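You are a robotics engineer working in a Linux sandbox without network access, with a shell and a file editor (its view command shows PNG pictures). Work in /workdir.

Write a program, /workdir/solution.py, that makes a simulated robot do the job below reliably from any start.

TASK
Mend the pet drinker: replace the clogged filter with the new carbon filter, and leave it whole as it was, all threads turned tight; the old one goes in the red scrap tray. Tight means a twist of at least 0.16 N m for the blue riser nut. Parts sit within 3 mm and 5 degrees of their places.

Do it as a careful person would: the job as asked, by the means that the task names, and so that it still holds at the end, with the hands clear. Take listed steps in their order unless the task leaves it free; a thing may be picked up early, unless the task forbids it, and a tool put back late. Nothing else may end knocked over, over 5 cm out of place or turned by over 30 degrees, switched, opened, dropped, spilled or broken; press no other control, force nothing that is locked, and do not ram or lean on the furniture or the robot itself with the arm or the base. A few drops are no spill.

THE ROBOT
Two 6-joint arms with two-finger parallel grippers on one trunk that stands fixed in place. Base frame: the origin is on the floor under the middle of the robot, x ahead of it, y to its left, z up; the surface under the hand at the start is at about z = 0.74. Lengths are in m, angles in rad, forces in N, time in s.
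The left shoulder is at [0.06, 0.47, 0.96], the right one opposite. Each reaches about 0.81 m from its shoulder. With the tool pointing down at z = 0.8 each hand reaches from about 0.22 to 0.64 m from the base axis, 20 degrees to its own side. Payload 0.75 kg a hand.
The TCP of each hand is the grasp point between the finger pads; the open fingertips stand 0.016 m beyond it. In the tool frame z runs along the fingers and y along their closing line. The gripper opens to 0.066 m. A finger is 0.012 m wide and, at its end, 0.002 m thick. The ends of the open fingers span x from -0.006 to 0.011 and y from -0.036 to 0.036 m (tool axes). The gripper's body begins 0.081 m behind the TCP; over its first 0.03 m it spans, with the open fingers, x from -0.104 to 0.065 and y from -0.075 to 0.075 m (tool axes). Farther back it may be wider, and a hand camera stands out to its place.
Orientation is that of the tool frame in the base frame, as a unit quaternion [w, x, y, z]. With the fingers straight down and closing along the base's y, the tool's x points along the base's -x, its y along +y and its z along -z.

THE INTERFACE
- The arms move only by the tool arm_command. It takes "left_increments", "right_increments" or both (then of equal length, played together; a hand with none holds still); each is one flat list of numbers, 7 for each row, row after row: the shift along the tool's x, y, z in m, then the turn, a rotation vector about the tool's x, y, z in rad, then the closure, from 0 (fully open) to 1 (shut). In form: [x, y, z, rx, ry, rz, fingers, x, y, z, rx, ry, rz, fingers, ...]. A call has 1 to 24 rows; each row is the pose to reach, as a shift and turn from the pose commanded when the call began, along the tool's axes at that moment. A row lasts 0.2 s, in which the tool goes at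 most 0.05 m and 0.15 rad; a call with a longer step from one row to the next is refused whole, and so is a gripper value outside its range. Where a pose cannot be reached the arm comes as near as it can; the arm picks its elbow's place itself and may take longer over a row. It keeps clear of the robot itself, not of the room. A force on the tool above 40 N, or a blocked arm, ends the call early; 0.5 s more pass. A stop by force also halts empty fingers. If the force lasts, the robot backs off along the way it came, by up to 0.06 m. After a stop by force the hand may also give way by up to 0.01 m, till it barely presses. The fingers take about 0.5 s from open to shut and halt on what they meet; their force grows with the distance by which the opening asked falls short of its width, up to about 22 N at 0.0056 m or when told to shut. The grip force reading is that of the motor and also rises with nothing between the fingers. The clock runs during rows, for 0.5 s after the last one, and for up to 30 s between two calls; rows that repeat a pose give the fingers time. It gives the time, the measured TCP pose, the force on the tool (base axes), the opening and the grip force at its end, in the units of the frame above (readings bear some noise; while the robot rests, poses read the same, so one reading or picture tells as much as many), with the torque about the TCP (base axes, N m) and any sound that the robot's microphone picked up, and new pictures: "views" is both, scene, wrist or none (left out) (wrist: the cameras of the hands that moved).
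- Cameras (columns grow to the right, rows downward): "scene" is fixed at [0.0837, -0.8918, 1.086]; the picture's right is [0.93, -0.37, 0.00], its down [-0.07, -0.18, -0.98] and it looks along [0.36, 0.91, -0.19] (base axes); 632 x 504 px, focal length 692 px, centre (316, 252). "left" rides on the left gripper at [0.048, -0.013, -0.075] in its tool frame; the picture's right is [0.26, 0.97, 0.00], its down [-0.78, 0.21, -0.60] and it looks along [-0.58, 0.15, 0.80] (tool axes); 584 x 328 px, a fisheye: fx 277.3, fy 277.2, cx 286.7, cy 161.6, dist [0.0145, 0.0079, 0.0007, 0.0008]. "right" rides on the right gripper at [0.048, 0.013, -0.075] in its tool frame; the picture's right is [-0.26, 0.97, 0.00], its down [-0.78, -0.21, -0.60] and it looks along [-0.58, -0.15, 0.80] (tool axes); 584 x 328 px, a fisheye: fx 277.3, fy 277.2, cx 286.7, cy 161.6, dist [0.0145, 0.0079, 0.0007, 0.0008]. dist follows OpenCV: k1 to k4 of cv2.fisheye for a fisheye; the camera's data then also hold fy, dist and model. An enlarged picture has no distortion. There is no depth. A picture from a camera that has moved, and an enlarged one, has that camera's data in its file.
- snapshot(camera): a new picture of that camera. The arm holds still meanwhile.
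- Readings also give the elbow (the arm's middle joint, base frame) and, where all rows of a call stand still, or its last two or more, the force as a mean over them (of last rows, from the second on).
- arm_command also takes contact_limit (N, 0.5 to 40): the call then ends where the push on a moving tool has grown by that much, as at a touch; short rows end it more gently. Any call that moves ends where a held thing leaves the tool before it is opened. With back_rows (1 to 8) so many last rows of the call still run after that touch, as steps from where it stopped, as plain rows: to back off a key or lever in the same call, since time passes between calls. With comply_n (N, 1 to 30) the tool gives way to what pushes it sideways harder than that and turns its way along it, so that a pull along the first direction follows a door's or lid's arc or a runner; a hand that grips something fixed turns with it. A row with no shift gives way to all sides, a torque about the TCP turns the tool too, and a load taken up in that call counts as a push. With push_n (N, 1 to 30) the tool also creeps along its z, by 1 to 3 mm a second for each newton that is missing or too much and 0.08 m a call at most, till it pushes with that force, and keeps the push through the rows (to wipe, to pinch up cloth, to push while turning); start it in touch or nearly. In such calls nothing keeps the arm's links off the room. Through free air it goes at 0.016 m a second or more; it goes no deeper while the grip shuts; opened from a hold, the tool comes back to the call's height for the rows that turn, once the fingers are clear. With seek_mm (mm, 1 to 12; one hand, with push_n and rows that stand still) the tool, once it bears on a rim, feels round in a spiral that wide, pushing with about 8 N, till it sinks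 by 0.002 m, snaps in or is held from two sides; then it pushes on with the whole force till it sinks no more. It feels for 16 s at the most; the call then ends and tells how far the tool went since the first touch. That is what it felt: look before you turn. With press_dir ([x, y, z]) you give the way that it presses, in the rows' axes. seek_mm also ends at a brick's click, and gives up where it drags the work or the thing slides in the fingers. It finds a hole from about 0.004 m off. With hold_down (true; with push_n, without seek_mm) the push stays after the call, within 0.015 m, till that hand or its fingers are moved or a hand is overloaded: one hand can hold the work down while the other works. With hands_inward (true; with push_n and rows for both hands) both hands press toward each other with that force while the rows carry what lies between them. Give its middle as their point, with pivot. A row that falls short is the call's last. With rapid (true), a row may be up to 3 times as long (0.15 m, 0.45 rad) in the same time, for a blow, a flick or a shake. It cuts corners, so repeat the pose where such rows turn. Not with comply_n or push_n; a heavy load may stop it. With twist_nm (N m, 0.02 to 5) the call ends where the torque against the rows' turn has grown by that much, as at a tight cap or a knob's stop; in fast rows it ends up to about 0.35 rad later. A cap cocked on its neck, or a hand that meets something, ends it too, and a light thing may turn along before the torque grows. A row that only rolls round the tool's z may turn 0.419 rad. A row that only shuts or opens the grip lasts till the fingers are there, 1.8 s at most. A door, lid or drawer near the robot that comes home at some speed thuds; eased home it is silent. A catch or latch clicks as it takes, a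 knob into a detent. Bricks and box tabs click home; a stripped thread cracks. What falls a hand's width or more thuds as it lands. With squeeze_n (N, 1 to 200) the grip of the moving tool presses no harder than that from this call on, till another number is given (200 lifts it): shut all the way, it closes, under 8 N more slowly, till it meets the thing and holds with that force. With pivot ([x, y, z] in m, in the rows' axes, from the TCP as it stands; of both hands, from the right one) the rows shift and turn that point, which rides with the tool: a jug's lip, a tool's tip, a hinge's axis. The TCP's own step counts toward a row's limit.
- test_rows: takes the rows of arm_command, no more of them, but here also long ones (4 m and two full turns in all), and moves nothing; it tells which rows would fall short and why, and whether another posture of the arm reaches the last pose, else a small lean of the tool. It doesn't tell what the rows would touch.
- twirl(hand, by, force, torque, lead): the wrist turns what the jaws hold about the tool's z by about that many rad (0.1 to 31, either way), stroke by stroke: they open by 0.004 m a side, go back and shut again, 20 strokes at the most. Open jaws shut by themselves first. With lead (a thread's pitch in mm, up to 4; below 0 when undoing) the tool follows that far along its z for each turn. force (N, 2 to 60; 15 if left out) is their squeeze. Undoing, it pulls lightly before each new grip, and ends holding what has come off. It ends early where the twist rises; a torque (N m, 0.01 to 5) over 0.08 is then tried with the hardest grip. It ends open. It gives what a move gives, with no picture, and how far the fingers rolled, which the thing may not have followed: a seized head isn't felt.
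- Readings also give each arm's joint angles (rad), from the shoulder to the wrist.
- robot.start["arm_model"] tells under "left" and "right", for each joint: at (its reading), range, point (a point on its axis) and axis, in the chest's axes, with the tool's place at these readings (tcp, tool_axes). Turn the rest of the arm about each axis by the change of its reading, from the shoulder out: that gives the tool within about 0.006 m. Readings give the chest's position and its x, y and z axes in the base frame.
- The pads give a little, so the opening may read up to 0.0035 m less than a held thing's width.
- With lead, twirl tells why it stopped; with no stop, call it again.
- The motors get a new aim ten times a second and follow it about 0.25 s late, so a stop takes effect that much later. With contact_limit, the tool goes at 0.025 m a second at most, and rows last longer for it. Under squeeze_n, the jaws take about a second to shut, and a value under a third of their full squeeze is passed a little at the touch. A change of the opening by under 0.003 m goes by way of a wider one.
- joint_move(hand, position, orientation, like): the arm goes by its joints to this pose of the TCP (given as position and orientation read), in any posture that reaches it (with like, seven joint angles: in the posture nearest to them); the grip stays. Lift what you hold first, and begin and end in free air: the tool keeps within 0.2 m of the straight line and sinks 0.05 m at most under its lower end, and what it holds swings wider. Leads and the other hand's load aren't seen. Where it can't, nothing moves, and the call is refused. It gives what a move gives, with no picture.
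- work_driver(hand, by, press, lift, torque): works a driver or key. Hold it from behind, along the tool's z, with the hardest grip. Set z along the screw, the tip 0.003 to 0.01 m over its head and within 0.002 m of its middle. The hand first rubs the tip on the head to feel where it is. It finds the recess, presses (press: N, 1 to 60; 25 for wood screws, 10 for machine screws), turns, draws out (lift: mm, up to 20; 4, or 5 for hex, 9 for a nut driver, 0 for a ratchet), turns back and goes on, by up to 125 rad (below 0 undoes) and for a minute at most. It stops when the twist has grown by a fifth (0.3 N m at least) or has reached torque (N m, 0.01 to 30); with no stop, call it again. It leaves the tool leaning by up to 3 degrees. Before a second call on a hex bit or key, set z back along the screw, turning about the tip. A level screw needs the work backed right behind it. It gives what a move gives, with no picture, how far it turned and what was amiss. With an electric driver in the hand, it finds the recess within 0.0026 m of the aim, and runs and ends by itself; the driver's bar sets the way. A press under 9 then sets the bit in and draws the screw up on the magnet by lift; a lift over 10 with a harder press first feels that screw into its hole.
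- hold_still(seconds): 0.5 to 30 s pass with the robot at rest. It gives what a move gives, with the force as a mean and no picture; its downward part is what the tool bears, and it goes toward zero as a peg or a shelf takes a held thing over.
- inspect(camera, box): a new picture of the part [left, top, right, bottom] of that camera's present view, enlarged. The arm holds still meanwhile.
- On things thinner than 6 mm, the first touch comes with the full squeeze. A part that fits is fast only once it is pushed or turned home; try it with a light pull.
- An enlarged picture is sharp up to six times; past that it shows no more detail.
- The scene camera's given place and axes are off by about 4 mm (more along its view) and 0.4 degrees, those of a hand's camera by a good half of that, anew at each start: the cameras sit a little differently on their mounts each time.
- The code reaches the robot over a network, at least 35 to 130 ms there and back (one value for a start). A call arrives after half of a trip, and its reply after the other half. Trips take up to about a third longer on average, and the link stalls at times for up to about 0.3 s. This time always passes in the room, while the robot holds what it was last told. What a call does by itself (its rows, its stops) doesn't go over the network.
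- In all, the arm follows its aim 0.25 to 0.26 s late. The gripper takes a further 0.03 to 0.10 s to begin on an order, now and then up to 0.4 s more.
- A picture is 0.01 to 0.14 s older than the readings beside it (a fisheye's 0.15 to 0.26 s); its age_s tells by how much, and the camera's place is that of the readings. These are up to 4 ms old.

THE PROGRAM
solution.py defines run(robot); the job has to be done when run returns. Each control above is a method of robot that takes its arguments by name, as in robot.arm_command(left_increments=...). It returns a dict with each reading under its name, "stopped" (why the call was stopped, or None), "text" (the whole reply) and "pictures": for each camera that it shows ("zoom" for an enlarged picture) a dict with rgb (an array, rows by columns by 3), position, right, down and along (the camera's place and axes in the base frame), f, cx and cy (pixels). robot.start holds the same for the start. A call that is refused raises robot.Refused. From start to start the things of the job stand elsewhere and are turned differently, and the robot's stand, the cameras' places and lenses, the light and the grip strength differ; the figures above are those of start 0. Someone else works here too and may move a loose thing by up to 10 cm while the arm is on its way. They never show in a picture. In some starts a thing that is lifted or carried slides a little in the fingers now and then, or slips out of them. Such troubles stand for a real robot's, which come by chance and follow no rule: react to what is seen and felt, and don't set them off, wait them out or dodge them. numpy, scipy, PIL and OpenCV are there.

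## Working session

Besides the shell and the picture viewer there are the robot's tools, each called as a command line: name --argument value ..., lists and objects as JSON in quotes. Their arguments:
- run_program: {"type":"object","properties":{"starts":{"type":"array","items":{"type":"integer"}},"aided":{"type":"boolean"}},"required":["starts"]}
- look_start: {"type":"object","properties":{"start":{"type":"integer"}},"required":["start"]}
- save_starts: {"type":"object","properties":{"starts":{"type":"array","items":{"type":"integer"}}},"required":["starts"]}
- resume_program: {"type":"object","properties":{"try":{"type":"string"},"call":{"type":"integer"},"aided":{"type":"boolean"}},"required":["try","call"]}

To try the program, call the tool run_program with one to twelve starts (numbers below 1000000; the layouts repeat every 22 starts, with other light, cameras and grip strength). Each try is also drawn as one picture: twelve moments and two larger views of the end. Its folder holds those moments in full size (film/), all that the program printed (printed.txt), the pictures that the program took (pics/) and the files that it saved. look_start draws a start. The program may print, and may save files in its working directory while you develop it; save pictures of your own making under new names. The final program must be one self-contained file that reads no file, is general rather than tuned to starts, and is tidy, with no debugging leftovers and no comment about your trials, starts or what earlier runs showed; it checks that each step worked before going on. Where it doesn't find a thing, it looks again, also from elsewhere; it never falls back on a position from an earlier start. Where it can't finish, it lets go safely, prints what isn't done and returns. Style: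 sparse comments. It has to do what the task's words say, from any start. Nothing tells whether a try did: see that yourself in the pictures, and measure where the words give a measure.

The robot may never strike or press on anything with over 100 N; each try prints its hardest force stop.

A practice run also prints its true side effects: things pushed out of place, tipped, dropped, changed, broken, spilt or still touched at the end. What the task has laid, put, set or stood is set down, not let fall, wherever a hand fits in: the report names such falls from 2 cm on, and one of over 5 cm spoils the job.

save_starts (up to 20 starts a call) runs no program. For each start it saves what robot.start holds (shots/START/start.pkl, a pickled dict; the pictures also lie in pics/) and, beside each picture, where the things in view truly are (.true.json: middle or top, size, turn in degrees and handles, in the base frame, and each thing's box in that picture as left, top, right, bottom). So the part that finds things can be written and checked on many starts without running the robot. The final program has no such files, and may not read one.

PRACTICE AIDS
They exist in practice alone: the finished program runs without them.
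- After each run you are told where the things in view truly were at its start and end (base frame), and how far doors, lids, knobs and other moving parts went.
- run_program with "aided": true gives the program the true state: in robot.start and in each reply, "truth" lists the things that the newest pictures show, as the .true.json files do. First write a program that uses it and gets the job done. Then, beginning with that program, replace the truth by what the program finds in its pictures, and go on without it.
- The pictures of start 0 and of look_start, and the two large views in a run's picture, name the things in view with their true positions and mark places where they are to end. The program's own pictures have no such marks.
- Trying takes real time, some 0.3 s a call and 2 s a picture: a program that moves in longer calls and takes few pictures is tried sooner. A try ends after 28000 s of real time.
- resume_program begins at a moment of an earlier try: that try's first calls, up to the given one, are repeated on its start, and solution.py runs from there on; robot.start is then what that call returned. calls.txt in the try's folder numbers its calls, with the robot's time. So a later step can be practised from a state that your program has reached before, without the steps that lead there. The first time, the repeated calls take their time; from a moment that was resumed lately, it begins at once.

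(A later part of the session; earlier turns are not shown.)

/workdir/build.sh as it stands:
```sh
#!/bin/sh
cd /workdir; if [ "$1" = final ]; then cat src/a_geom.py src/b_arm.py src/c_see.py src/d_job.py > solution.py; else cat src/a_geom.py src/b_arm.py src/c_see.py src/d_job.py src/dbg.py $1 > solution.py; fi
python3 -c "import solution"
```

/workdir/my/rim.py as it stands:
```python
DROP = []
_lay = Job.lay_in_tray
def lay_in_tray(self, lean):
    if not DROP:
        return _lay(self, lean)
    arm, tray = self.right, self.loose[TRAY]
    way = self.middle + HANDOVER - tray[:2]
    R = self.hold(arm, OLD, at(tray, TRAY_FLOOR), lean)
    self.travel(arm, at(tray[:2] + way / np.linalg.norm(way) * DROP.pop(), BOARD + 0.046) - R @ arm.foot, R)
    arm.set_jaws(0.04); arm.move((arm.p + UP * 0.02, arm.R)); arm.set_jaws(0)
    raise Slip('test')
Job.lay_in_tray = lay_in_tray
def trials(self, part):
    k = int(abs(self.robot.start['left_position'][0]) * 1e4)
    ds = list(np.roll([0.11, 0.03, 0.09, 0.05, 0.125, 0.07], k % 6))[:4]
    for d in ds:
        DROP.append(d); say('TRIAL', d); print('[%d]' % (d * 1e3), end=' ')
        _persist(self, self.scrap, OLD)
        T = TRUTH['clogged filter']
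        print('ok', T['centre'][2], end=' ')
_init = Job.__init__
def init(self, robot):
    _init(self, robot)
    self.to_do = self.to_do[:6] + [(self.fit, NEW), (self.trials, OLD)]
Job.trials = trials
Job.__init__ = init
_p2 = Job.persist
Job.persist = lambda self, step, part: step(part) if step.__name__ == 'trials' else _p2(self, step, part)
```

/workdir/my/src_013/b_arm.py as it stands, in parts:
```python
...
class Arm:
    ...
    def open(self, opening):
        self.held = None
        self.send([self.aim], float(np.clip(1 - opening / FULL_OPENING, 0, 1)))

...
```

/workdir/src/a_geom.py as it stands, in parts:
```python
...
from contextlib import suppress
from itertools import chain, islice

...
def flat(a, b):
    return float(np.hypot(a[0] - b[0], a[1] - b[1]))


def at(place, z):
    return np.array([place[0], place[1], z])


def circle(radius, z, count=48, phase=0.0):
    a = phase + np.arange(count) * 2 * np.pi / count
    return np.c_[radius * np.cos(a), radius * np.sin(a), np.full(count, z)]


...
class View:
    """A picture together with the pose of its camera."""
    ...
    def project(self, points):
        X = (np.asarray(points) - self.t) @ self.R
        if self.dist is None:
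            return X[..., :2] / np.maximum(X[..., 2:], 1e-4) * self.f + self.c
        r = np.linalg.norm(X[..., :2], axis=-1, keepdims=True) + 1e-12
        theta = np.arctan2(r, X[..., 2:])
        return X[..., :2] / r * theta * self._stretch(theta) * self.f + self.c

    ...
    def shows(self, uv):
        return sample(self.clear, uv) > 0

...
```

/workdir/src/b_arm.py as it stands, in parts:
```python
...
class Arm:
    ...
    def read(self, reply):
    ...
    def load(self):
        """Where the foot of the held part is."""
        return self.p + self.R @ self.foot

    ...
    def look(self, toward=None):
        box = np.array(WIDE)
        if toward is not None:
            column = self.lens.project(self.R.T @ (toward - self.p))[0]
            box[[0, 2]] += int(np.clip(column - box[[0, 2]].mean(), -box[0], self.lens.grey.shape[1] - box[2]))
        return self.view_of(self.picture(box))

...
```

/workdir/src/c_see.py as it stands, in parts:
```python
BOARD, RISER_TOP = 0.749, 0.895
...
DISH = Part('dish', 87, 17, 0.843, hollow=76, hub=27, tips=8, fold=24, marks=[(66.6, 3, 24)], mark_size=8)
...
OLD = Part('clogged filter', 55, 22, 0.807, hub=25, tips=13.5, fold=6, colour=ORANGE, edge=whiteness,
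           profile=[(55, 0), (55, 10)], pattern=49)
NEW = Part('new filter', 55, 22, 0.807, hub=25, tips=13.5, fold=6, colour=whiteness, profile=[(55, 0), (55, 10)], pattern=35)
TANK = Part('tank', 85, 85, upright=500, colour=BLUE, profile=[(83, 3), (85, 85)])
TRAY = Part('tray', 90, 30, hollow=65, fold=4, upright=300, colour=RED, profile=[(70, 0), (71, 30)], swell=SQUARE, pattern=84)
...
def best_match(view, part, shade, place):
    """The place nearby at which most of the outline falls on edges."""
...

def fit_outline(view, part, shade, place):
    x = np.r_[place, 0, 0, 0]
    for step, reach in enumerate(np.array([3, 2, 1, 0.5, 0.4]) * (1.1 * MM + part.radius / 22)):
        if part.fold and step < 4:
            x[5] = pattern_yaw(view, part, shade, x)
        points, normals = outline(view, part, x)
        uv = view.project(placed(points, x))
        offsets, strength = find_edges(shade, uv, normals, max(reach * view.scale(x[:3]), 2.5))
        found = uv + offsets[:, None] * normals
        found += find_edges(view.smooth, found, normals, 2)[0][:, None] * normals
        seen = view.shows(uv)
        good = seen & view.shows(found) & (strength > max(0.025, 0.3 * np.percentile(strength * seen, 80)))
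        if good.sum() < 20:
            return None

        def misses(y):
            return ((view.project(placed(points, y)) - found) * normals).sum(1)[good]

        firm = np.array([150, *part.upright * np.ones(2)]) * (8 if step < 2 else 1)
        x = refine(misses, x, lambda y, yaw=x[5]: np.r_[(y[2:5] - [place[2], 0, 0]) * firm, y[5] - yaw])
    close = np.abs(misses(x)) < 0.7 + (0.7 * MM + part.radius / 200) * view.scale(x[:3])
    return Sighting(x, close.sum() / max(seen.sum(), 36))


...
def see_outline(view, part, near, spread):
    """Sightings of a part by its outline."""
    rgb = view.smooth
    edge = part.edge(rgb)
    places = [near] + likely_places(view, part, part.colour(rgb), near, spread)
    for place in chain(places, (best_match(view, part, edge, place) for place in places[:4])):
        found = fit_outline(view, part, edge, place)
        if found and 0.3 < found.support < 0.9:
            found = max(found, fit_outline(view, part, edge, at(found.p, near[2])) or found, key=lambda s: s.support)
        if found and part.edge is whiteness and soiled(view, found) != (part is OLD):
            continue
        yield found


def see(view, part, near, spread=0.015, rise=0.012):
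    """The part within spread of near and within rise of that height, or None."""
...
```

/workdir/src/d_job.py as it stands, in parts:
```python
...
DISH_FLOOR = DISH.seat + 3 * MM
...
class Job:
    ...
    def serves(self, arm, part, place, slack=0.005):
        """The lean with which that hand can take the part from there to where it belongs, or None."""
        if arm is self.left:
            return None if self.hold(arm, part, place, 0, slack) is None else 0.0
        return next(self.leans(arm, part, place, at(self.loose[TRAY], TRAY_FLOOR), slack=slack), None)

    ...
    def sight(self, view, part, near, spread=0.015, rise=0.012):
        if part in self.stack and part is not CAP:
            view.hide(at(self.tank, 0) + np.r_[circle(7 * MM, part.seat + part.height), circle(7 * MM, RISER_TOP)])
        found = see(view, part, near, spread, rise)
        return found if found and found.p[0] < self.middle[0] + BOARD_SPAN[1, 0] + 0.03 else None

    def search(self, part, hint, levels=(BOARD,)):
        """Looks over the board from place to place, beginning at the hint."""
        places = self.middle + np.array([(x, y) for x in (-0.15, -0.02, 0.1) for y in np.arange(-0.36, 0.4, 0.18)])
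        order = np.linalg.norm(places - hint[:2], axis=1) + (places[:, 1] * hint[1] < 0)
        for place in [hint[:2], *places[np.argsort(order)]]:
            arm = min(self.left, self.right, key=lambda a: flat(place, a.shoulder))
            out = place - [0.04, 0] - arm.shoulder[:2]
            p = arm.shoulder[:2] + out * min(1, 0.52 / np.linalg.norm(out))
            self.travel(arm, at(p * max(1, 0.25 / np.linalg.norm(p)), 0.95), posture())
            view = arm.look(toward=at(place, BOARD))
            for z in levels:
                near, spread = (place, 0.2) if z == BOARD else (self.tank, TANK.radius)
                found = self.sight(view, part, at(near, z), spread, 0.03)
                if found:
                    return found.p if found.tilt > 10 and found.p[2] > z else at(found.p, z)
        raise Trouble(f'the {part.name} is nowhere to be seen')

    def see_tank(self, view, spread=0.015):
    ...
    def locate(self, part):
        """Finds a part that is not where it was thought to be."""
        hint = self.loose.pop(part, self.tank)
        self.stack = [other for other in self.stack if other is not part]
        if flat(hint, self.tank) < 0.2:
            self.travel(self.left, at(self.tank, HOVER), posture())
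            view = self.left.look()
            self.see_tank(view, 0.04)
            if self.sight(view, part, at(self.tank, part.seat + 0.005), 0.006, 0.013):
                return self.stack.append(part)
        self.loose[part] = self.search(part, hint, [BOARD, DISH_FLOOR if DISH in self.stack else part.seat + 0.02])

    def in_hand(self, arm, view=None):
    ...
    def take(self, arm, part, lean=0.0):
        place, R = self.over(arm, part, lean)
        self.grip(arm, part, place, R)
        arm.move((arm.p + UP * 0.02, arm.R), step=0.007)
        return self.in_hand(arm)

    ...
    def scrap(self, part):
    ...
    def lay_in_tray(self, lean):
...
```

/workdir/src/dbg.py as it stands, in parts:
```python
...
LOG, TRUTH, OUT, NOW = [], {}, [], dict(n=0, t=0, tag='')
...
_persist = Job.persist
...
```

```bash
cd /workdir && for s in 66042 66036 66035 66028; do echo "== $s"; awk '/TRIAL/{f=1} f' runs/037_start$s/trace.txt | grep -v '      \. ' | awk '/TROUBLE in lay|TROUBLE in scrap/{g=1} g' | head -14 | cut -c1-200; done; cat my/show.py; cat my/redo.py
```

```text
== 66042
229  460 TROUBLE in scrap test
229  460 free_hand
231  463   locate clogged filter
231  463   search clogged filter [0.4, -0.157, 0.815] 
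233  465     see clogged filter [ 399.8 -157.5  749. ] None ([0.399, -0.151, 0.777], -88.0, 20) 0.5s
233  465     see clogged filter [429.1  52.6 827. ] None ([0.399, -0.151, 0.777], -88.0, 20) 0.0s
235  468     see clogged filter [ 412.6 -127.4  749. ] None ([0.399, -0.151, 0.777], -88.0, 20) 0.4s
235  468     see clogged filter [429.1  52.6 827. ] None ([0.399, -0.151, 0.777], -88.0, 20) 0.1s
237  472     see clogged filter [ 282.6 -127.4  749. ] None ([0.399, -0.151, 0.777], -88.0, 20) 0.5s
237  472     see clogged filter [429.1  52.6 827. ] None ([0.399, -0.151, 0.777], -88.0, 20) 0.0s
240  479     see clogged filter [ 532.6 -127.4  749. ] None ([0.399, -0.151, 0.777], -88.0, 20) 0.3s
240  479     see clogged filter [429.1  52.6 827. ] None ([0.399, -0.151, 0.777], -88.0, 20) 0.1s
243  486     see clogged filter [ 412.6 -307.4  749. ] None ([0.399, -0.151, 0.777], -88.0, 20) 0.3s
243  486     see clogged filter [429.1  52.6 827. ] None ([0.399, -0.151, 0.777], -88.0, 20) 0.0s
== 66036
213  396 TROUBLE in scrap test
213  396 free_hand
215  398   locate clogged filter
215  398   search clogged filter [0.469, -0.037, 0.817] 
217  401     see clogged filter [468.6 -37.1 749. ] None ([0.467, -0.04, 0.79], -120.0, 0) 0.5s
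217  401     see clogged filter [477.2 200.1 827. ] None ([0.467, -0.04, 0.79], -120.0, 0) 0.0s
219  405     see clogged filter [ 459.5 -158.8  749. ] (array([ 20.5, 133.8,   6.9]), array([-7.2, -8.9]), 'yaw -5.4 sup 0.83') ([0.467, -0.04, 0.79], -120.0, 0) 0.4s
219  405 scrap clogged filter
219  405   pass_on clogged filter right
219  405   TROUBLE in pass_on the clogged filter cannot be reached or passed on
219  405 TROUBLE in scrap the clogged filter cannot be reached or passed on
219  405 free_hand
== 66035
224  455 TROUBLE in scrap test
224  455 free_hand
226  458   locate clogged filter
226  458   search clogged filter [0.532, -0.104, 0.816] 
228  461     see clogged filter [ 532.4 -104.   749. ] None ([0.529, -0.101, 0.79], -119.0, 0) 0.5s
228  461     see clogged filter [523.8 156.2 827. ] None ([0.529, -0.101, 0.79], -119.0, 0) 0.0s
230  464     see clogged filter [511.5 -26.8 749. ] None ([0.529, -0.101, 0.79], -119.0, 0) 0.4s
230  464     see clogged filter [523.8 156.2 827. ] None ([0.529, -0.101, 0.79], -119.0, 0) 0.1s
232  467     see clogged filter [ 511.5 -206.8  749. ] None ([0.529, -0.101, 0.79], -119.0, 0) 0.4s
232  467     see clogged filter [523.8 156.2 827. ] None ([0.529, -0.101, 0.79], -119.0, 0) 0.0s
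234  471     see clogged filter [631.5 -26.8 749. ] None ([0.529, -0.101, 0.79], -119.0, 0) 0.6s
234  471     see clogged filter [523.8 156.2 827. ] None ([0.529, -0.101, 0.79], -119.0, 0) 0.1s
236  474     see clogged filter [ 631.5 -206.8  749. ] None ([0.529, -0.101, 0.79], -119.0, 0) 0.4s
236  474     see clogged filter [523.8 156.2 827. ] None ([0.529, -0.101, 0.79], -119.0, 0) 0.0s
== 66028
226  428 TROUBLE in scrap test
226  428 free_hand
228  431   locate clogged filter
228  431   search clogged filter [0.431, -0.105, 0.817] 
230  433     see clogged filter [ 430.5 -104.5  749. ] None ([0.429, -0.101, 0.79], -88.0, 0) 0.4s
230  433     see clogged filter [426.6 152.  827. ] None ([0.429, -0.101, 0.79], -88.0, 0) 0.0s
232  436     see clogged filter [409.9 -28.4 749. ] None ([0.429, -0.101, 0.79], -88.0, 0) 0.5s
232  436     see clogged filter [426.6 152.  827. ] None ([0.429, -0.101, 0.79], -88.0, 0) 0.0s
234  441     see clogged filter [ 409.9 -208.4  749. ] None ([0.429, -0.101, 0.79], -88.0, 0) 0.6s
234  441     see clogged filter [426.6 152.  827. ] None ([0.429, -0.101, 0.79], -88.0, 0) 0.0s
236  447     see clogged filter [529.9 -28.4 749. ] None ([0.429, -0.101, 0.79], -88.0, 0) 0.4s
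236  447     see clogged filter [426.6 152.  827. ] None ([0.429, -0.101, 0.79], -88.0, 0) 0.1s
238  450     see clogged filter [ 529.9 -208.4  749. ] None ([0.429, -0.101, 0.79], -88.0, 0) 0.3s
238  450     see clogged filter [426.6 152.  827. ] None ([0.429, -0.101, 0.79], -88.0, 0) 0.0s
import sys,pickle,numpy as np,cv2,re
from PIL import Image
run,pat,cols,scale=sys.argv[1],sys.argv[2],int(sys.argv[3]),float(sys.argv[4])
ims=[]
for r in run.split(','):
  for e in pickle.load(open('runs/%s/log.pkl'%r,'rb')):
    if re.search(pat,e['tag']):
        im=cv2.resize(e['view']['rgb'],None,fx=scale,fy=scale,interpolation=cv2.INTER_AREA).copy()
        cv2.putText(im,'%d %s'%(e['n'],e['tag']),(3,14),0,.45,(255,255,0),1); ims.append(im)
h=max(i.shape[0] for i in ims); w=max(i.shape[1] for i in ims)
out=np.zeros((h*((len(ims)-1)//cols+1),w*cols,3),np.uint8)
for k,i in enumerate(ims): out[k//cols*h:k//cols*h+i.shape[0],k%cols*w:k%cols*w+i.shape[1]]=i
Image.fromarray(out).save('my/a.png'); print(len(ims))
import sys,json,glob
for f in ('a_geom','b_arm','c_see','d_job'): exec(compile(open('/workdir/src/%s.py'%f).read(),f,'exec'))
from PIL import Image
np.set_printoptions(precision=1,suppress=True)
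def load(r,n):
    d=json.load(open('runs/%s/pics/%03d_zoom.json'%(r,n))); d['rgb']=np.array(Image.open('runs/%s/pics/%03d_zoom.png'%(r,n)).convert('RGB')); return View(d)
def show(n,v,part,near,spread,rise):
    f=see(v,part,near,spread,rise)
    print(n,'cam',v.t*1e3,part.name,f and (f.p*1e3,np.degrees(f.axis[:2]),'tilt %.1f sup %.2f'%(f.tilt,f.support)))
if __name__=='__main__':
    r='034_start66042'
    ns=[int(f.split('/')[-1][:3]) for f in sorted(glob.glob('runs/%s/pics/*zoom.png'%r))]
    print(ns)
    for n in ns[3:10]: show(n,load(r,n),NEW,[.3,-.049,BOARD],.06,.04)
    for n in [x for x in ns if 190<x<=211]+[216,232,236,240]: show(n,load(r,n),OLD,[.27,.06,BOARD],.06,.04)
    for n in 213,238,262,266: show(n,load(r,n),TRAY,[.475,-.258,BOARD],.05,.04)
    for n in 259,262,266,270,287: show(n,load(r,n),OLD,[.475,-.25,TRAY_FLOOR],.05,.04)
```

```bash
cd /workdir && for s in 66038 66031; do echo "== $s"; awk '/TRIAL/{f=1} f' runs/037_start$s/trace.txt | grep -v '      \. ' | awk '/TROUBLE in lay|TROUBLE in scrap/{g=1} g' | head -42 | cut -c1-170; done
```

```text
== 66038
223  399 TROUBLE in scrap test
223  399 free_hand
225  402   locate clogged filter
225  402   search clogged filter [0.458, -0.08, 0.816] 
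227  404     see clogged filter [457.9 -80.4 749. ] (array([ 9.8, -6.6, 14.2]), array([ -2. , -11.9]), 'yaw 30.9 sup 0.83') ([0.462, -0.088, 0.777], -89.0, 15) 0.6s
227  404 scrap clogged filter
227  404   over_tray  0.07
229  408     see tray [ 475.7 -108.3  749. ] (array([0.1, 0.1, 1.9]), array([-0.1, -0.1]), 'yaw 42.2 sup 0.87') ([0.475, -0.108, 0.764], -90.0, 0) 0.1s
229  408     see clogged filter [ 475.9 -108.2  753. ] None ([0.462, -0.088, 0.777], -89.0, 15) 0.1s
229  408   over right clogged filter 
231  410     see clogged filter [467.7 -87.  763.2] (array([-3.3,  0.4,  4. ]), array([ -1.4, -14.7]), 'yaw 31.1 sup 0.98') ([0.462, -0.088, 0.777], -89.0, 15) 0.1s
231  410   over_tray  0.07
233  411     see tray [ 475.9 -108.2  749. ] (array([0.5, 0.3, 2.2]), array([-0.2, -0.1]), 'yaw 42.1 sup 0.84') ([0.475, -0.108, 0.764], -90.0, 0) 0.3s
233  411   over right clogged filter 0.0
235  414     see clogged filter [464.4 -86.6 763.2] (array([-0.2,  0.1,  3.9]), array([ -1.3, -14.7]), 'yaw 34.4 sup 0.99') ([0.462, -0.088, 0.777], -89.0, 15) 0.1s
235  414   grip right clogged filter [0.464, -0.086, 0.767] 
240  420     see clogged filter [462.3 -87.6 782.1] (array([1.6, 5.7, 2. ]), array([ -1.3, -15.1]), 'yaw 37.1 sup 0.79') ([0.46, -0.083, 0.793], -88.0, 15) 0.2s
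240  420   lay_in_tray 0.0
242  423     see tray [ 476.4 -107.9  749. ] (array([-1.6,  3.4,  1.5]), array([-0.,  0.]), 'yaw 41.5 sup 0.89') ([0.474, -0.104, 0.764], -91.0, 0) 0.1s
242  423   set_down right [0.476, -0.108, 0.753] 
244  425     see clogged filter [ 474.3 -109.1  789.9] (array([ 0.1,  0.1, -0.1]), array([ 0.5, -0.4]), 'yaw 27.2 sup 0.89') ([0.473, -0.107, 0.801], -87.0, 2) 0.1s
246  428   let_go right 0.824
250  432     see clogged filter [ 479.2 -107.   753. ] (array([0.5, 0.8, 0.3]), array([-1.4, -0.8]), 'yaw 25.4 sup 1.00') ([0.478, -0.105, 0.764], -87.0, 0) 0.1s
250  432   over_tray  0.07
252  434     see tray [ 476.4 -107.9  749. ] (array([-1.5,  3.4,  2.3]), array([-0.1, -0.1]), 'yaw 41.5 sup 0.99') ([0.474, -0.104, 0.764], -91.0, 0) 0.1s
252  434     see clogged filter [ 474.9 -104.5  753. ] (array([ 4.8, -1.5,  0.4]), array([-1.1, -0.9]), 'yaw 26.4 sup 1.00') ([0.478, -0.105, 0.764], -87.0, 0) 0.1s
252  434 TRIAL 0.09
252  434 scrap clogged filter
252  434   over_tray  0.07
254  436     see tray [ 474.9 -104.5  749. ] (array([-0.1,  0.1,  2.2]), array([-0.1, -0.1]), 'yaw 41.5 sup 0.99') ([0.474, -0.104, 0.764], -91.0, 0) 0.1s
254  436     see clogged filter [ 474.8 -104.4  753. ] (array([ 4.9, -1.6,  0.3]), array([-1.1, -0.9]), 'yaw 29.6 sup 1.00') ([0.478, -0.105, 0.764], -87.0, 0) 0.1s
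254  436 TRIAL 0.05
254  436 scrap clogged filter
254  436   over_tray  0.07
256  438     see tray [ 474.8 -104.4  749. ] (array([-0. , -0.3,  2.1]), array([-0.1, -0.1]), 'yaw 41.4 sup 1.00') ([0.474, -0.104, 0.764], -91.0, 0) 0.1s
256  438     see clogged filter [ 474.8 -104.7  753. ] (array([ 4.9, -1.6,  0.2]), array([-1.3, -0.8]), 'yaw 28.4 sup 1.00') ([0.478, -0.105, 0.764], -87.0, 0) 0.1s
256  438 TRIAL 0.125
256  438 scrap clogged filter
256  438   over_tray  0.07
258  440     see tray [ 474.8 -104.7  749. ] (array([0. , 0.1, 2.1]), array([-0.1, -0.1]), 'yaw 41.5 sup 1.00') ([0.474, -0.104, 0.764], -91.0, 0) 0.1s
258  440     see clogged filter [ 474.8 -104.6  753. ] (array([ 4.9, -1.6,  0.2]), array([-1.2, -0.9]), 'yaw 26.6 sup 1.00') ([0.478, -0.105, 0.764], -87.0, 0) 0.1s
== 66031
260  475 TROUBLE in scrap test
260  475 free_hand
262  477   locate clogged filter
262  477   search clogged filter [0.494, -0.01, 0.817] 
264  481     see clogged filter [494. -10. 749.] (array([ 0.5,  3.2, 19. ]), array([-5.7, 18.1]), 'yaw -1.8 sup 1.00') ([0.492, -0.003, 0.777], -118.0, 20) 0.2s
264  481 scrap clogged filter
264  481   over right clogged filter 0.297
266  484     see clogged filter [494.5  -6.8 768. ] None ([0.492, -0.003, 0.777], -118.0, 20) 0.3s
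266  484     see clogged filter [494.5  -6.8 768. ] None ([0.492, -0.003, 0.777], -118.0, 20) 0.3s
268  487     see clogged filter [494.5  -6.8 768. ] (array([0.1, 0.5, 0.7]), array([-5.8, 18.4]), 'yaw -4.2 sup 1.00') ([0.492, -0.003, 0.777], -118.0, 20) 0.2s
270  489     see clogged filter [494.6  -6.2 768. ] (array([ 0.4, -0.9,  0.2]), array([-5.8, 18.3]), 'yaw -7.5 sup 0.99') ([0.492, -0.003, 0.777], -118.0, 20) 0.2s
270  489   over_tray  0.07
272  492     see tray [ 574.9 -108.8  749. ] (array([0.4, 0.1, 4.3]), array([-0.2, -0.1]), 'yaw -46.4 sup 0.88') ([0.575, -0.108, 0.764], -90.0, 0) 0.1s
272  492   over right clogged filter 0.297
274  495     see clogged filter [494.9  -7.2 768. ] None ([0.492, -0.003, 0.777], -118.0, 20) 0.3s
274  495     see clogged filter [494.9  -7.2 768. ] None ([0.492, -0.003, 0.777], -118.0, 20) 0.3s
276  497     see clogged filter [494.9  -7.2 768. ] None ([0.492, -0.003, 0.777], -118.0, 20) 0.3s
276  497   locate clogged filter
276  497   search clogged filter [0.495, -0.007, 0.768] 
278  501     see clogged filter [494.9  -7.2 749. ] (array([ 0.1,  0.1, 19.2]), array([-5.7, 18.2]), 'yaw -4.9 sup 1.00') ([0.492, -0.003, 0.777], -118.0, 20) 0.3s
280  505     see clogged filter [495.   -7.1 768.2] None ([0.492, -0.003, 0.777], -118.0, 20) 0.3s
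280  505     see clogged filter [495.   -7.1 768.2] None ([0.492, -0.003, 0.777], -118.0, 20) 0.4s
282  507     see clogged filter [495.   -7.1 768.2] None ([0.492, -0.003, 0.777], -118.0, 20) 0.4s
282  507   locate clogged filter
282  507   search clogged filter [0.495, -0.007, 0.768] 
284  511     see clogged filter [495.   -7.1 749. ] (array([ 9.6, -0.1,  4. ]), array([-11.6,  20.4]), 'yaw 0.0 sup 0.76') ([0.492, -0.003, 0.777], -118.0, 20) 0.6s
286  516     see clogged filter [504.6  -7.1 753. ] None ([0.492, -0.003, 0.777], -118.0, 20) 0.3s
286  516     see clogged filter [504.6  -7.1 753. ] None ([0.492, -0.003, 0.777], -118.0, 20) 0.4s
289  520     see clogged filter [504.6  -7.1 753. ] (array([-9.9,  0.9, 14.5]), array([-5.4, 17.7]), 'yaw -1.1 sup 0.87') ([0.492, -0.003, 0.777], -118.0, 20) 0.1s
291  523     see clogged filter [494.7  -6.3 753. ] None ([0.492, -0.003, 0.777], -118.0, 20) 0.3s
291  523     see clogged filter [494.7  -6.3 753. ] None ([0.492, -0.003, 0.777], -118.0, 20) 0.4s
293  525     see clogged filter [494.7  -6.3 753. ] None ([0.492, -0.003, 0.777], -118.0, 20) 0.4s
293  525   locate clogged filter
293  525   search clogged filter [0.495, -0.006, 0.753] 
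295  529     see clogged filter [494.7  -6.3 749. ] (array([ 4. , -1.1, 12.9]), array([-8.2, 19.4]), 'yaw -2.8 sup 0.78') ([0.492, -0.003, 0.777], -118.0, 20) 0.5s
297  533     see clogged filter [498.7  -7.3 761.9] None ([0.492, -0.003, 0.777], -118.0, 20) 0.3s
297  533     see clogged filter [498.7  -7.3 761.9] None ([0.492, -0.003, 0.777], -118.0, 20) 0.3s
299  535     see clogged filter [498.7  -7.3 761.9] None ([0.492, -0.003, 0.777], -118.0, 20) 0.4s
299  535   locate clogged filter
299  535   search clogged filter [0.499, -0.007, 0.762] 
301  539     see clogged filter [498.7  -7.3 749. ] None ([0.492, -0.003, 0.777], -118.0, 20) 0.5s
301  539     see clogged filter [529.1 201.9 827. ] None ([0.492, -0.003, 0.777], -118.0, 20) 0.0s
```

```bash
cd /workdir && python3 - <<'E'
p='src/c_see.py'; s=open(p).read()
def sub(a,b):
    global s
    assert s.count(a)==1,(s.count(a),a)
    s=s.replace(a,b)
sub("""def fit_outline(view, part, shade, place):
    x = np.r_[place, 0, 0, 0]
""","""def fit_outline(view, part, shade, place, tilt=(0, 0)):
    x = np.r_[place, tilt, 0]
""")
sub("(y[2:5] - [place[2], 0, 0]) * firm","(y[2:5] - [place[2], *tilt]) * firm")
sub("""    for place in chain(places, (best_match(view, part, edge, place) for place in places[:4])):
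        found = fit_outline(view, part, edge, place)
        if found and 0.3 < found.support < 0.9:
            found = max(found, fit_outline(view, part, edge, at(found.p, near[2])) or found, key=lambda s: s.support)
""","""    level = zip(chain(places, (best_match(view, part, edge, place) for place in places[:4])), repeat((0, 0)))
    leaning = product(places[:3], circle(0.33, 0, 6)[:, :2]) if part.edge is whiteness and spread > 0.03 else ()
    for place, tilt in chain(level, leaning):
        found = fit_outline(view, part, edge, place, tilt)
        if found and 0.3 < found.support < 0.9:
            found = max(found, fit_outline(view, part, edge, at(found.p, near[2]), tilt) or found, key=lambda s: s.support)
""")
open(p,'w').write(s)
p='src/a_geom.py'; s=open(p).read()
sub("import chain, islice","import chain, islice, product, repeat")
open(p,'w').write(s)
E
cat > my/rimsee.py <<'E'
import sys,pickle,time
for f in ('a_geom','b_arm','c_see','d_job'): exec(compile(open('/workdir/src/%s.py'%f).read(),f,'exec'))
np.set_printoptions(precision=0,suppress=True,linewidth=200)
def view_of(e,a):
    v=View.__new__(View); v.__dict__.update(e['view']); v.rgb=cv2.imdecode(e['view']['rgb'],1)
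    v.smooth=cv2.GaussianBlur(v.rgb.astype(np.float32),(0,0),.7); v.grey=cv2.cvtColor(v.rgb,cv2.COLOR_RGB2GRAY).astype(np.float32)
    v.clear=np.unpackbits(a['clear'])[:v.grey.size].reshape(v.grey.shape); return v
if __name__=='__main__':
  for r in sys.argv[1:]:
    print('==',r); k=0
    for e in pickle.load(open('runs/%s/log.pkl'%r,'rb')):
        a=e['asks'][0]; T=a['truth']
        if a['part']!='clogged filter' or not T or not .77<T['centre'][2]<.795 or a['spread']<.03: continue
        v=view_of(e,a); out=[]
        for near in [a['near']]+[at(a['near'],BOARD+.03)]*(a['spread']==.2):
            t=time.process_time(); f=see(v,OLD,near,a['spread'],a['rise'])
            out+=[f and '%s t%.0f s%.2f'%((f.p+f.axis*.011-T['centre'])*1e3,f.tilt,f.support),'%.1fs'%(time.process_time()-t)]
        vis=v.shows(v.project(np.array(T['centre'])+circle(.055,0))).mean()
        if vis>.3 or any(out[::2]): k+=1; print(e['n'],a['spread'],'vis %.1f'%vis,'tilt',T['tilt'],'was',bool(a['found']),*out)
        if k>11: break
E
export OMP_NUM_THREADS=1; python3 my/rimsee.py 037_start66042 037_start66036 037_start66035 > /tmp/r1.txt & python3 my/rimsee.py 037_start66028 037_start66031 037_start66038 > /tmp/r2.txt; wait; cat /tmp/r1.txt /tmp/r2.txt
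```

```text
== 037_start66042
233 0.2 vis 0.9 tilt 20 was False [ 4.  0. -1.] t19 s1.00 0.4s [ 4.  0. -1.] t19 s1.00 0.3s
235 0.2 vis 1.0 tilt 20 was False None 0.9s [ 4. -0. -2.] t20 s1.00 0.2s
237 0.2 vis 1.0 tilt 20 was False None 0.9s [-3. -4.  7.] t20 s0.99 0.2s
240 0.2 vis 0.7 tilt 20 was False None 0.7s None 1.0s
243 0.2 vis 0.7 tilt 20 was False None 0.5s None 0.4s
252 0.2 vis 0.4 tilt 20 was False None 0.5s [-7.  4. 12.] t17 s1.00 0.6s
256 0.2 vis 0.4 tilt 20 was False None 0.3s None 0.1s
== 037_start66036
217 0.2 vis 0.8 tilt 0 was False None 1.2s [ 2.  2. -1.] t1 s1.00 0.1s
219 0.2 vis 0.6 tilt 0 was True [ 12.  14. -24.] t12 s0.81 0.7s [ 7.  2. -0.] t2 s1.00 0.2s
== 037_start66035
228 0.2 vis 0.8 tilt 0 was False None 1.2s [ 5. -4.  1.] t1 s1.00 0.1s
230 0.2 vis 1.0 tilt 0 was False None 0.9s None 0.8s
232 0.2 vis 0.7 tilt 0 was False None 0.6s None 0.6s
234 0.2 vis 0.8 tilt 0 was False None 1.2s None 1.1s
236 0.2 vis 1.0 tilt 0 was False None 0.6s [9. 0. 1.] t1 s1.00 0.2s
238 0.2 vis 1.0 tilt 0 was False None 0.4s None 0.3s
240 0.2 vis 0.5 tilt 0 was False None 0.5s None 0.7s
246 0.2 vis 0.3 tilt 0 was False None 0.4s None 0.1s
== 037_start66028
230 0.2 vis 1.0 tilt 0 was False None 1.5s [ 1. -2.  0.] t0 s1.00 0.1s
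232 0.2 vis 0.9 tilt 0 was False None 0.9s None 0.8s
234 0.2 vis 0.7 tilt 0 was False None 0.9s None 0.5s
236 0.2 vis 1.0 tilt 0 was False None 1.0s None 0.5s
238 0.2 vis 0.5 tilt 0 was False None 0.6s None 0.6s
240 0.2 vis 1.0 tilt 0 was False None 0.3s None 0.2s
242 0.2 vis 0.5 tilt 0 was False None 1.0s None 0.9s
== 037_start66031
264 0.2 vis 0.7 tilt 20 was True [ 1. -0.  1.] t19 s1.00 0.2s [ 1. -0.  2.] t19 s1.00 0.1s
266 0.04 vis 1.0 tilt 20 was False [ 1. -1.  2.] t20 s0.99 0.2s
268 0.14 vis 0.9 tilt 20 was True [2. 0. 2.] t20 s1.00 0.1s
270 0.04 vis 1.0 tilt 20 was True [ 2. -1.  2.] t20 s1.00 0.2s
274 0.04 vis 1.0 tilt 20 was False [ 2. -1.  2.] t20 s0.98 0.4s
276 0.14 vis 0.9 tilt 20 was False [1. 0. 2.] t20 s1.00 0.7s
278 0.2 vis 0.7 tilt 20 was True [ 2. -1.  2.] t19 s1.00 0.7s [-1. -2.  7.] t20 s0.99 0.1s
280 0.04 vis 0.9 tilt 20 was False [ 2. -1.  2.] t20 s0.99 0.4s
282 0.14 vis 0.9 tilt 20 was False [2. 0. 2.] t20 s1.00 0.5s
284 0.2 vis 0.7 tilt 20 was True [ 1. -0.  1.] t19 s1.00 0.7s [ 1. -0.  2.] t19 s0.99 0.1s
286 0.04 vis 0.8 tilt 20 was False None 0.7s
289 0.14 vis 0.8 tilt 20 was True [2. 0. 1.] t19 s1.00 0.1s
== 037_start66038
227 0.2 vis 1.0 tilt 15 was True [ 5. -1. -3.] t12 s0.82 1.0s [ 2. -2.  2.] t15 s0.92 0.1s
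231 0.04 vis 0.9 tilt 15 was True [ 2. -1.  1.] t15 s0.98 0.1s
235 0.04 vis 0.9 tilt 15 was True [ 2. -1.  1.] t15 s1.00 0.1s
```

```bash
cd /workdir && python3 - <<'E'
p='src/d_job.py'; s=open(p).read()
def sub(a,b):
    global s
    assert s.count(a)==1,(s.count(a),a)
    s=s.replace(a,b)
sub("""            view = arm.look(toward=at(place, BOARD))
            for z in levels:
                near, spread = (place, 0.2) if z == BOARD else (self.tank, TANK.radius)
                found = self.sight(view, part, at(near, z), spread, 0.03)
                if found:
                    return found.p if found.tilt > 10 and found.p[2] > z else at(found.p, z)
""","""            view = arm.look(toward=at(place, BOARD))
            areas = [(at(place, z), 0.2) if z < OLD.seat else (at(self.tank, z), TANK.radius) for z in levels]
            sightings = filter(None, (self.sight(view, part, *area, 0.03) for area in areas))
            found = max(sightings, key=lambda s: s.support, default=None)
            if found:
                level = min(levels, key=lambda z: abs(z - found.p[2]))
                return at(found.p, max(found.p[2], BOARD) if found.tilt > 10 else level)
""")
sub("""        self.loose[part] = self.search(part, hint, [BOARD, DISH_FLOOR if DISH in self.stack else part.seat + 0.02])
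""","""        levels = [BOARD, DISH_FLOOR if DISH in self.stack else part.seat + 0.02] + [BOARD + TRAY.height] * (part in (OLD, NEW))
        self.loose[part] = self.search(part, hint, levels)
""")
open(p,'w').write(s)
p='my/rim.py'; s=open(p).read()
sub("""        _persist(self, self.scrap, OLD)
""","""        def again(part):
            if DROP and flat(self.loose[OLD], self.loose[TRAY]) < 0.03:
                lean = self.serves(self.right, OLD, self.loose[OLD], 0)
                self.take(self.right, OLD, lean); self.lay_in_tray(lean)
            self.scrap(part)
        _persist(self, again, OLD)
""")
sub("print('ok', T['centre'][2], end=' ')","print('ok', T['centre'][2], '%.0fs' % NOW['t'], end=' ')")
open(p,'w').write(s)
E
./build.sh my/rim.py
```

```text
(no output)
```

run_program --starts '[66042,66036,66031,66035,66028]' --aided true

```text
start 66042: the program ran to its end; ended at 673 s after 400 calls; force stops 0; side effects: none; picture: runs/038_start66042/film.png
truly, at the start (base frame, m): carbon filter middle [0.3, -0.049, 0.76], turned 85.0 degrees; steel hair sieve middle [0.43, 0.052, 0.832], turned -90.0 degrees; white drinking dish middle [0.43, 0.052, 0.851], turned -90.0 degrees; green leaf spout middle [0.43, 0.052, 0.88], turned -90.0 degrees; blue riser nut middle [0.43, 0.052, 0.866], turned -90.0 degrees; orange spout cap middle [0.43, 0.052, 0.896], turned -90.0 degrees; drinker scrap top [0.475, -0.258, 0.753], turned -90.0 degrees; pet drinker tank middle [0.43, 0.052, 0.822], turned -90.0 degrees; red scrap tray middle [0.475, -0.258, 0.764], turned -90.0 degrees; grey drinker board middle [0.4, 0.052, 0.744], turned -90.0 degrees; pet drinker leaflet middle [0.69, 0.052, 0.873], turned -90.0 degrees
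truly, at the end (base frame, m): carbon filter middle [0.423, 0.059, 0.818], turned 91.0 degrees; steel hair sieve middle [0.302, 0.249, 0.76], turned -93.0 degrees; white drinking dish middle [0.472, 0.263, 0.757], turned -93.0 degrees; green leaf spout middle [0.393, 0.397, 0.756], turned -88.0 degrees; orange spout cap middle [0.32, 0.382, 0.757], turned -88.0 degrees; clogged filter middle [0.477, -0.256, 0.764], turned -103.0 degrees; drinker scrap top [0.475, -0.258, 0.753], turned -90.0 degrees; red scrap tray middle [0.475, -0.258, 0.764], turned -90.0 degrees; pet drinker tank middle [0.423, 0.059, 0.822], turned -94.0 degrees
the clogged filter slipped out of the fingers: trying again
[125] test: trying again
ok 0.764 510s [70] the clogged filter slipped out of the fingers: trying again
ok 0.764 555s [110] test: trying again
ok 0.764 612s [30] test: trying again
ok 0.764 668s The drinker is mended.

start 66036: the program ran to its end; ended at 736 s after 443 calls; force stops 1, the hardest at 45 N; side effects: none; picture: runs/038_start66036/film.png
truly, at the start (base frame, m): carbon filter middle [0.365, -0.045, 0.76], turned -118.0 degrees; steel hair sieve middle [0.48, 0.202, 0.832], turned -90.0 degrees; white drinking dish middle [0.48, 0.202, 0.851], turned -90.0 degrees; green leaf spout middle [0.48, 0.202, 0.88], turned -90.0 degrees; orange spout cap middle [0.48, 0.202, 0.896], turned -90.0 degrees; clogged filter middle [0.48, 0.202, 0.818], turned -90.0 degrees; drinker scrap top [0.525, -0.108, 0.753], turned -90.0 degrees; red scrap tray middle [0.525, -0.108, 0.764], turned -90.0 degrees; pet drinker tank middle [0.48, 0.202, 0.822], turned -90.0 degrees; grey drinker board middle [0.45, 0.202, 0.744], turned -90.0 degrees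; pet drinker leaflet middle [0.74, 0.202, 0.873], turned -90.0 degrees
truly, at the end (base frame, m): carbon filter middle [0.475, 0.206, 0.818], turned -91.0 degrees; steel hair sieve middle [0.351, 0.399, 0.76], turned -90.0 degrees; white drinking dish middle [0.522, 0.41, 0.757], turned -89.0 degrees; green leaf spout middle [0.441, 0.545, 0.756], turned -88.0 degrees; blue riser nut middle [0.524, 0.546, 0.755], turned 33.0 degrees; orange spout cap middle [0.369, 0.527, 0.757], turned -91.0 degrees; clogged filter middle [0.542, -0.092, 0.76], turned -137.0 degrees; drinker scrap top [0.73, -0.736, 0.004], turned -51.0 degrees; pet drinker tank middle [0.475, 0.205, 0.822], turned -89.0 degrees; grey drinker board middle [0.45, 0.202, 0.744], turned -90.0 degrees; pet drinker leaflet middle [0.74, 0.202, 0.873], turned -90.0 degrees
[90] test: trying again
ok 0.764 442s [50] test: trying again
ok 0.764 495s [125] test: trying again
the clogged filter is not where it was put: trying again
the fingers did not close on the clogged filter: trying again
the fingers did not close on the clogged filter: trying again
Not finished, as the tray is nowhere to be seen. Not done: trials the clogged filter.

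start 66031: the program ran to its end; ended at 691 s after 418 calls; force stops 0; side effects: none; picture: runs/038_start66031/film.png
truly, at the start (base frame, m): carbon filter middle [0.385, -0.04, 0.76], turned 17.0 degrees; steel hair sieve middle [0.53, 0.202, 0.832], turned -90.0 degrees; white drinking dish middle [0.53, 0.202, 0.851], turned -90.0 degrees; green leaf spout middle [0.53, 0.202, 0.88], turned -90.0 degrees; orange spout cap middle [0.53, 0.202, 0.896], turned -90.0 degrees; clogged filter middle [0.53, 0.202, 0.818], turned -90.0 degrees; drinker scrap top [0.575, -0.108, 0.753], turned -90.0 degrees; pet drinker tank middle [0.53, 0.202, 0.822], turned -90.0 degrees; grey drinker board middle [0.5, 0.202, 0.744], turned -90.0 degrees; red scrap tray middle [0.575, -0.108, 0.764], turned -90.0 degrees
truly, at the end (base frame, m): carbon filter middle [0.53, 0.203, 0.818], turned 30.0 degrees; steel hair sieve middle [0.406, 0.398, 0.76], turned -89.0 degrees; white drinking dish middle [0.57, 0.411, 0.757], turned -90.0 degrees; green leaf spout middle [0.492, 0.542, 0.756], turned -90.0 degrees; blue riser nut middle [0.575, 0.548, 0.755], turned 30.0 degrees; orange spout cap middle [0.419, 0.531, 0.757], turned -89.0 degrees; clogged filter middle [0.572, -0.107, 0.764], turned -149.0 degrees; drinker scrap top [0.571, -0.109, 0.753], turned -89.0 degrees; pet drinker tank middle [0.529, 0.203, 0.822], turned -89.0 degrees; grey drinker board middle [0.5, 0.202, 0.744], turned -90.0 degrees; red scrap tray middle [0.571, -0.109, 0.764], turned -89.0 degrees
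[125] test: trying again
ok 0.764 487s [70] test: trying again
ok 0.764 540s [110] test: trying again
the fingers did not close on the clogged filter: trying again
ok 0.764 631s [30] test: trying again
the clogged filter slipped out of the fingers: trying again
ok 0.764 683s The drinker is mended.

start 66035: the program ran to its end; ended at 706 s after 400 calls; force stops 0; side effects: none; picture: runs/038_start66035/film.png
truly, at the start (base frame, m): carbon filter middle [0.384, 0.005, 0.76], turned -95.0 degrees; white drinking dish middle [0.53, 0.152, 0.851], turned -90.0 degrees; green leaf spout middle [0.53, 0.152, 0.88], turned -90.0 degrees; orange spout cap middle [0.53, 0.152, 0.896], turned -90.0 degrees; drinker scrap top [0.575, -0.158, 0.753], turned -90.0 degrees; red scrap tray middle [0.575, -0.158, 0.764], turned -90.0 degrees; pet drinker tank middle [0.53, 0.152, 0.822], turned -90.0 degrees; grey drinker board middle [0.5, 0.152, 0.744], turned -90.0 degrees
truly, at the end (base frame, m): carbon filter middle [0.529, 0.153, 0.818], turned -95.0 degrees; steel hair sieve middle [0.404, 0.35, 0.76], turned -87.0 degrees; white drinking dish middle [0.573, 0.362, 0.757], turned -88.0 degrees; green leaf spout middle [0.493, 0.499, 0.756], turned -88.0 degrees; blue riser nut middle [0.573, 0.498, 0.755], turned 30.0 degrees; orange spout cap middle [0.42, 0.482, 0.757], turned -88.0 degrees; clogged filter middle [0.572, -0.159, 0.764], turned -156.0 degrees; drinker scrap top [0.573, -0.162, 0.753], turned -89.0 degrees; pet drinker tank middle [0.529, 0.152, 0.822], turned -89.0 degrees; grey drinker board middle [0.5, 0.152, 0.744], turned -90.0 degrees; red scrap tray middle [0.573, -0.162, 0.764], turned -89.0 degrees
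[70] test: trying again
ok 0.764 521s [110] test: trying again
ok 0.764 586s [30] test: trying again
ok 0.764 612s [90] test: trying again
the fingers did not close on the clogged filter: trying again
the clogged filter has to be reached in another way: trying again
ok 0.764 699s The drinker is mended.

start 66028: the program ran to its end; ended at 620 s after 371 calls; force stops 0; side effects: none; picture: runs/038_start66028/film.png
truly, at the start (base frame, m): carbon filter middle [0.275, -0.083, 0.76], turned -14.0 degrees; steel hair sieve middle [0.43, 0.152, 0.832], turned -90.0 degrees; white drinking dish middle [0.43, 0.152, 0.851], turned -90.0 degrees; green leaf spout middle [0.43, 0.152, 0.88], turned -90.0 degrees; blue riser nut middle [0.43, 0.152, 0.866], turned -90.0 degrees; orange spout cap middle [0.43, 0.152, 0.896], turned -90.0 degrees; drinker scrap top [0.475, -0.158, 0.753], turned -90.0 degrees; pet drinker tank middle [0.43, 0.152, 0.822], turned -90.0 degrees; grey drinker board middle [0.4, 0.152, 0.744], turned -90.0 degrees; red scrap tray middle [0.475, -0.158, 0.764], turned -90.0 degrees; pet drinker leaflet middle [0.69, 0.152, 0.873], turned -90.0 degrees
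truly, at the end (base frame, m): carbon filter middle [0.425, 0.155, 0.818], turned 34.0 degrees; steel hair sieve middle [0.301, 0.347, 0.76], turned -84.0 degrees; white drinking dish middle [0.471, 0.359, 0.757], turned -84.0 degrees; green leaf spout middle [0.389, 0.495, 0.756], turned -90.0 degrees; blue riser nut middle [0.47, 0.494, 0.755], turned 35.0 degrees; orange spout cap middle [0.319, 0.479, 0.757], turned -91.0 degrees; clogged filter middle [0.474, -0.154, 0.764], turned -81.0 degrees; drinker scrap top [0.473, -0.159, 0.753], turned -89.0 degrees; pet drinker tank middle [0.425, 0.156, 0.822], turned -84.0 degrees; red scrap tray middle [0.473, -0.159, 0.764], turned -89.0 degrees; grey drinker board middle [0.4, 0.152, 0.744], turned -90.0 degrees; pet drinker leaflet middle [0.69, 0.152, 0.873], turned -90.0 degrees
[70] test: trying again
ok 0.764 450s [110] test: trying again
ok 0.764 507s [30] test: trying again
ok 0.764 556s [90] test: trying again
ok 0.764 615s The drinker is mended.
```

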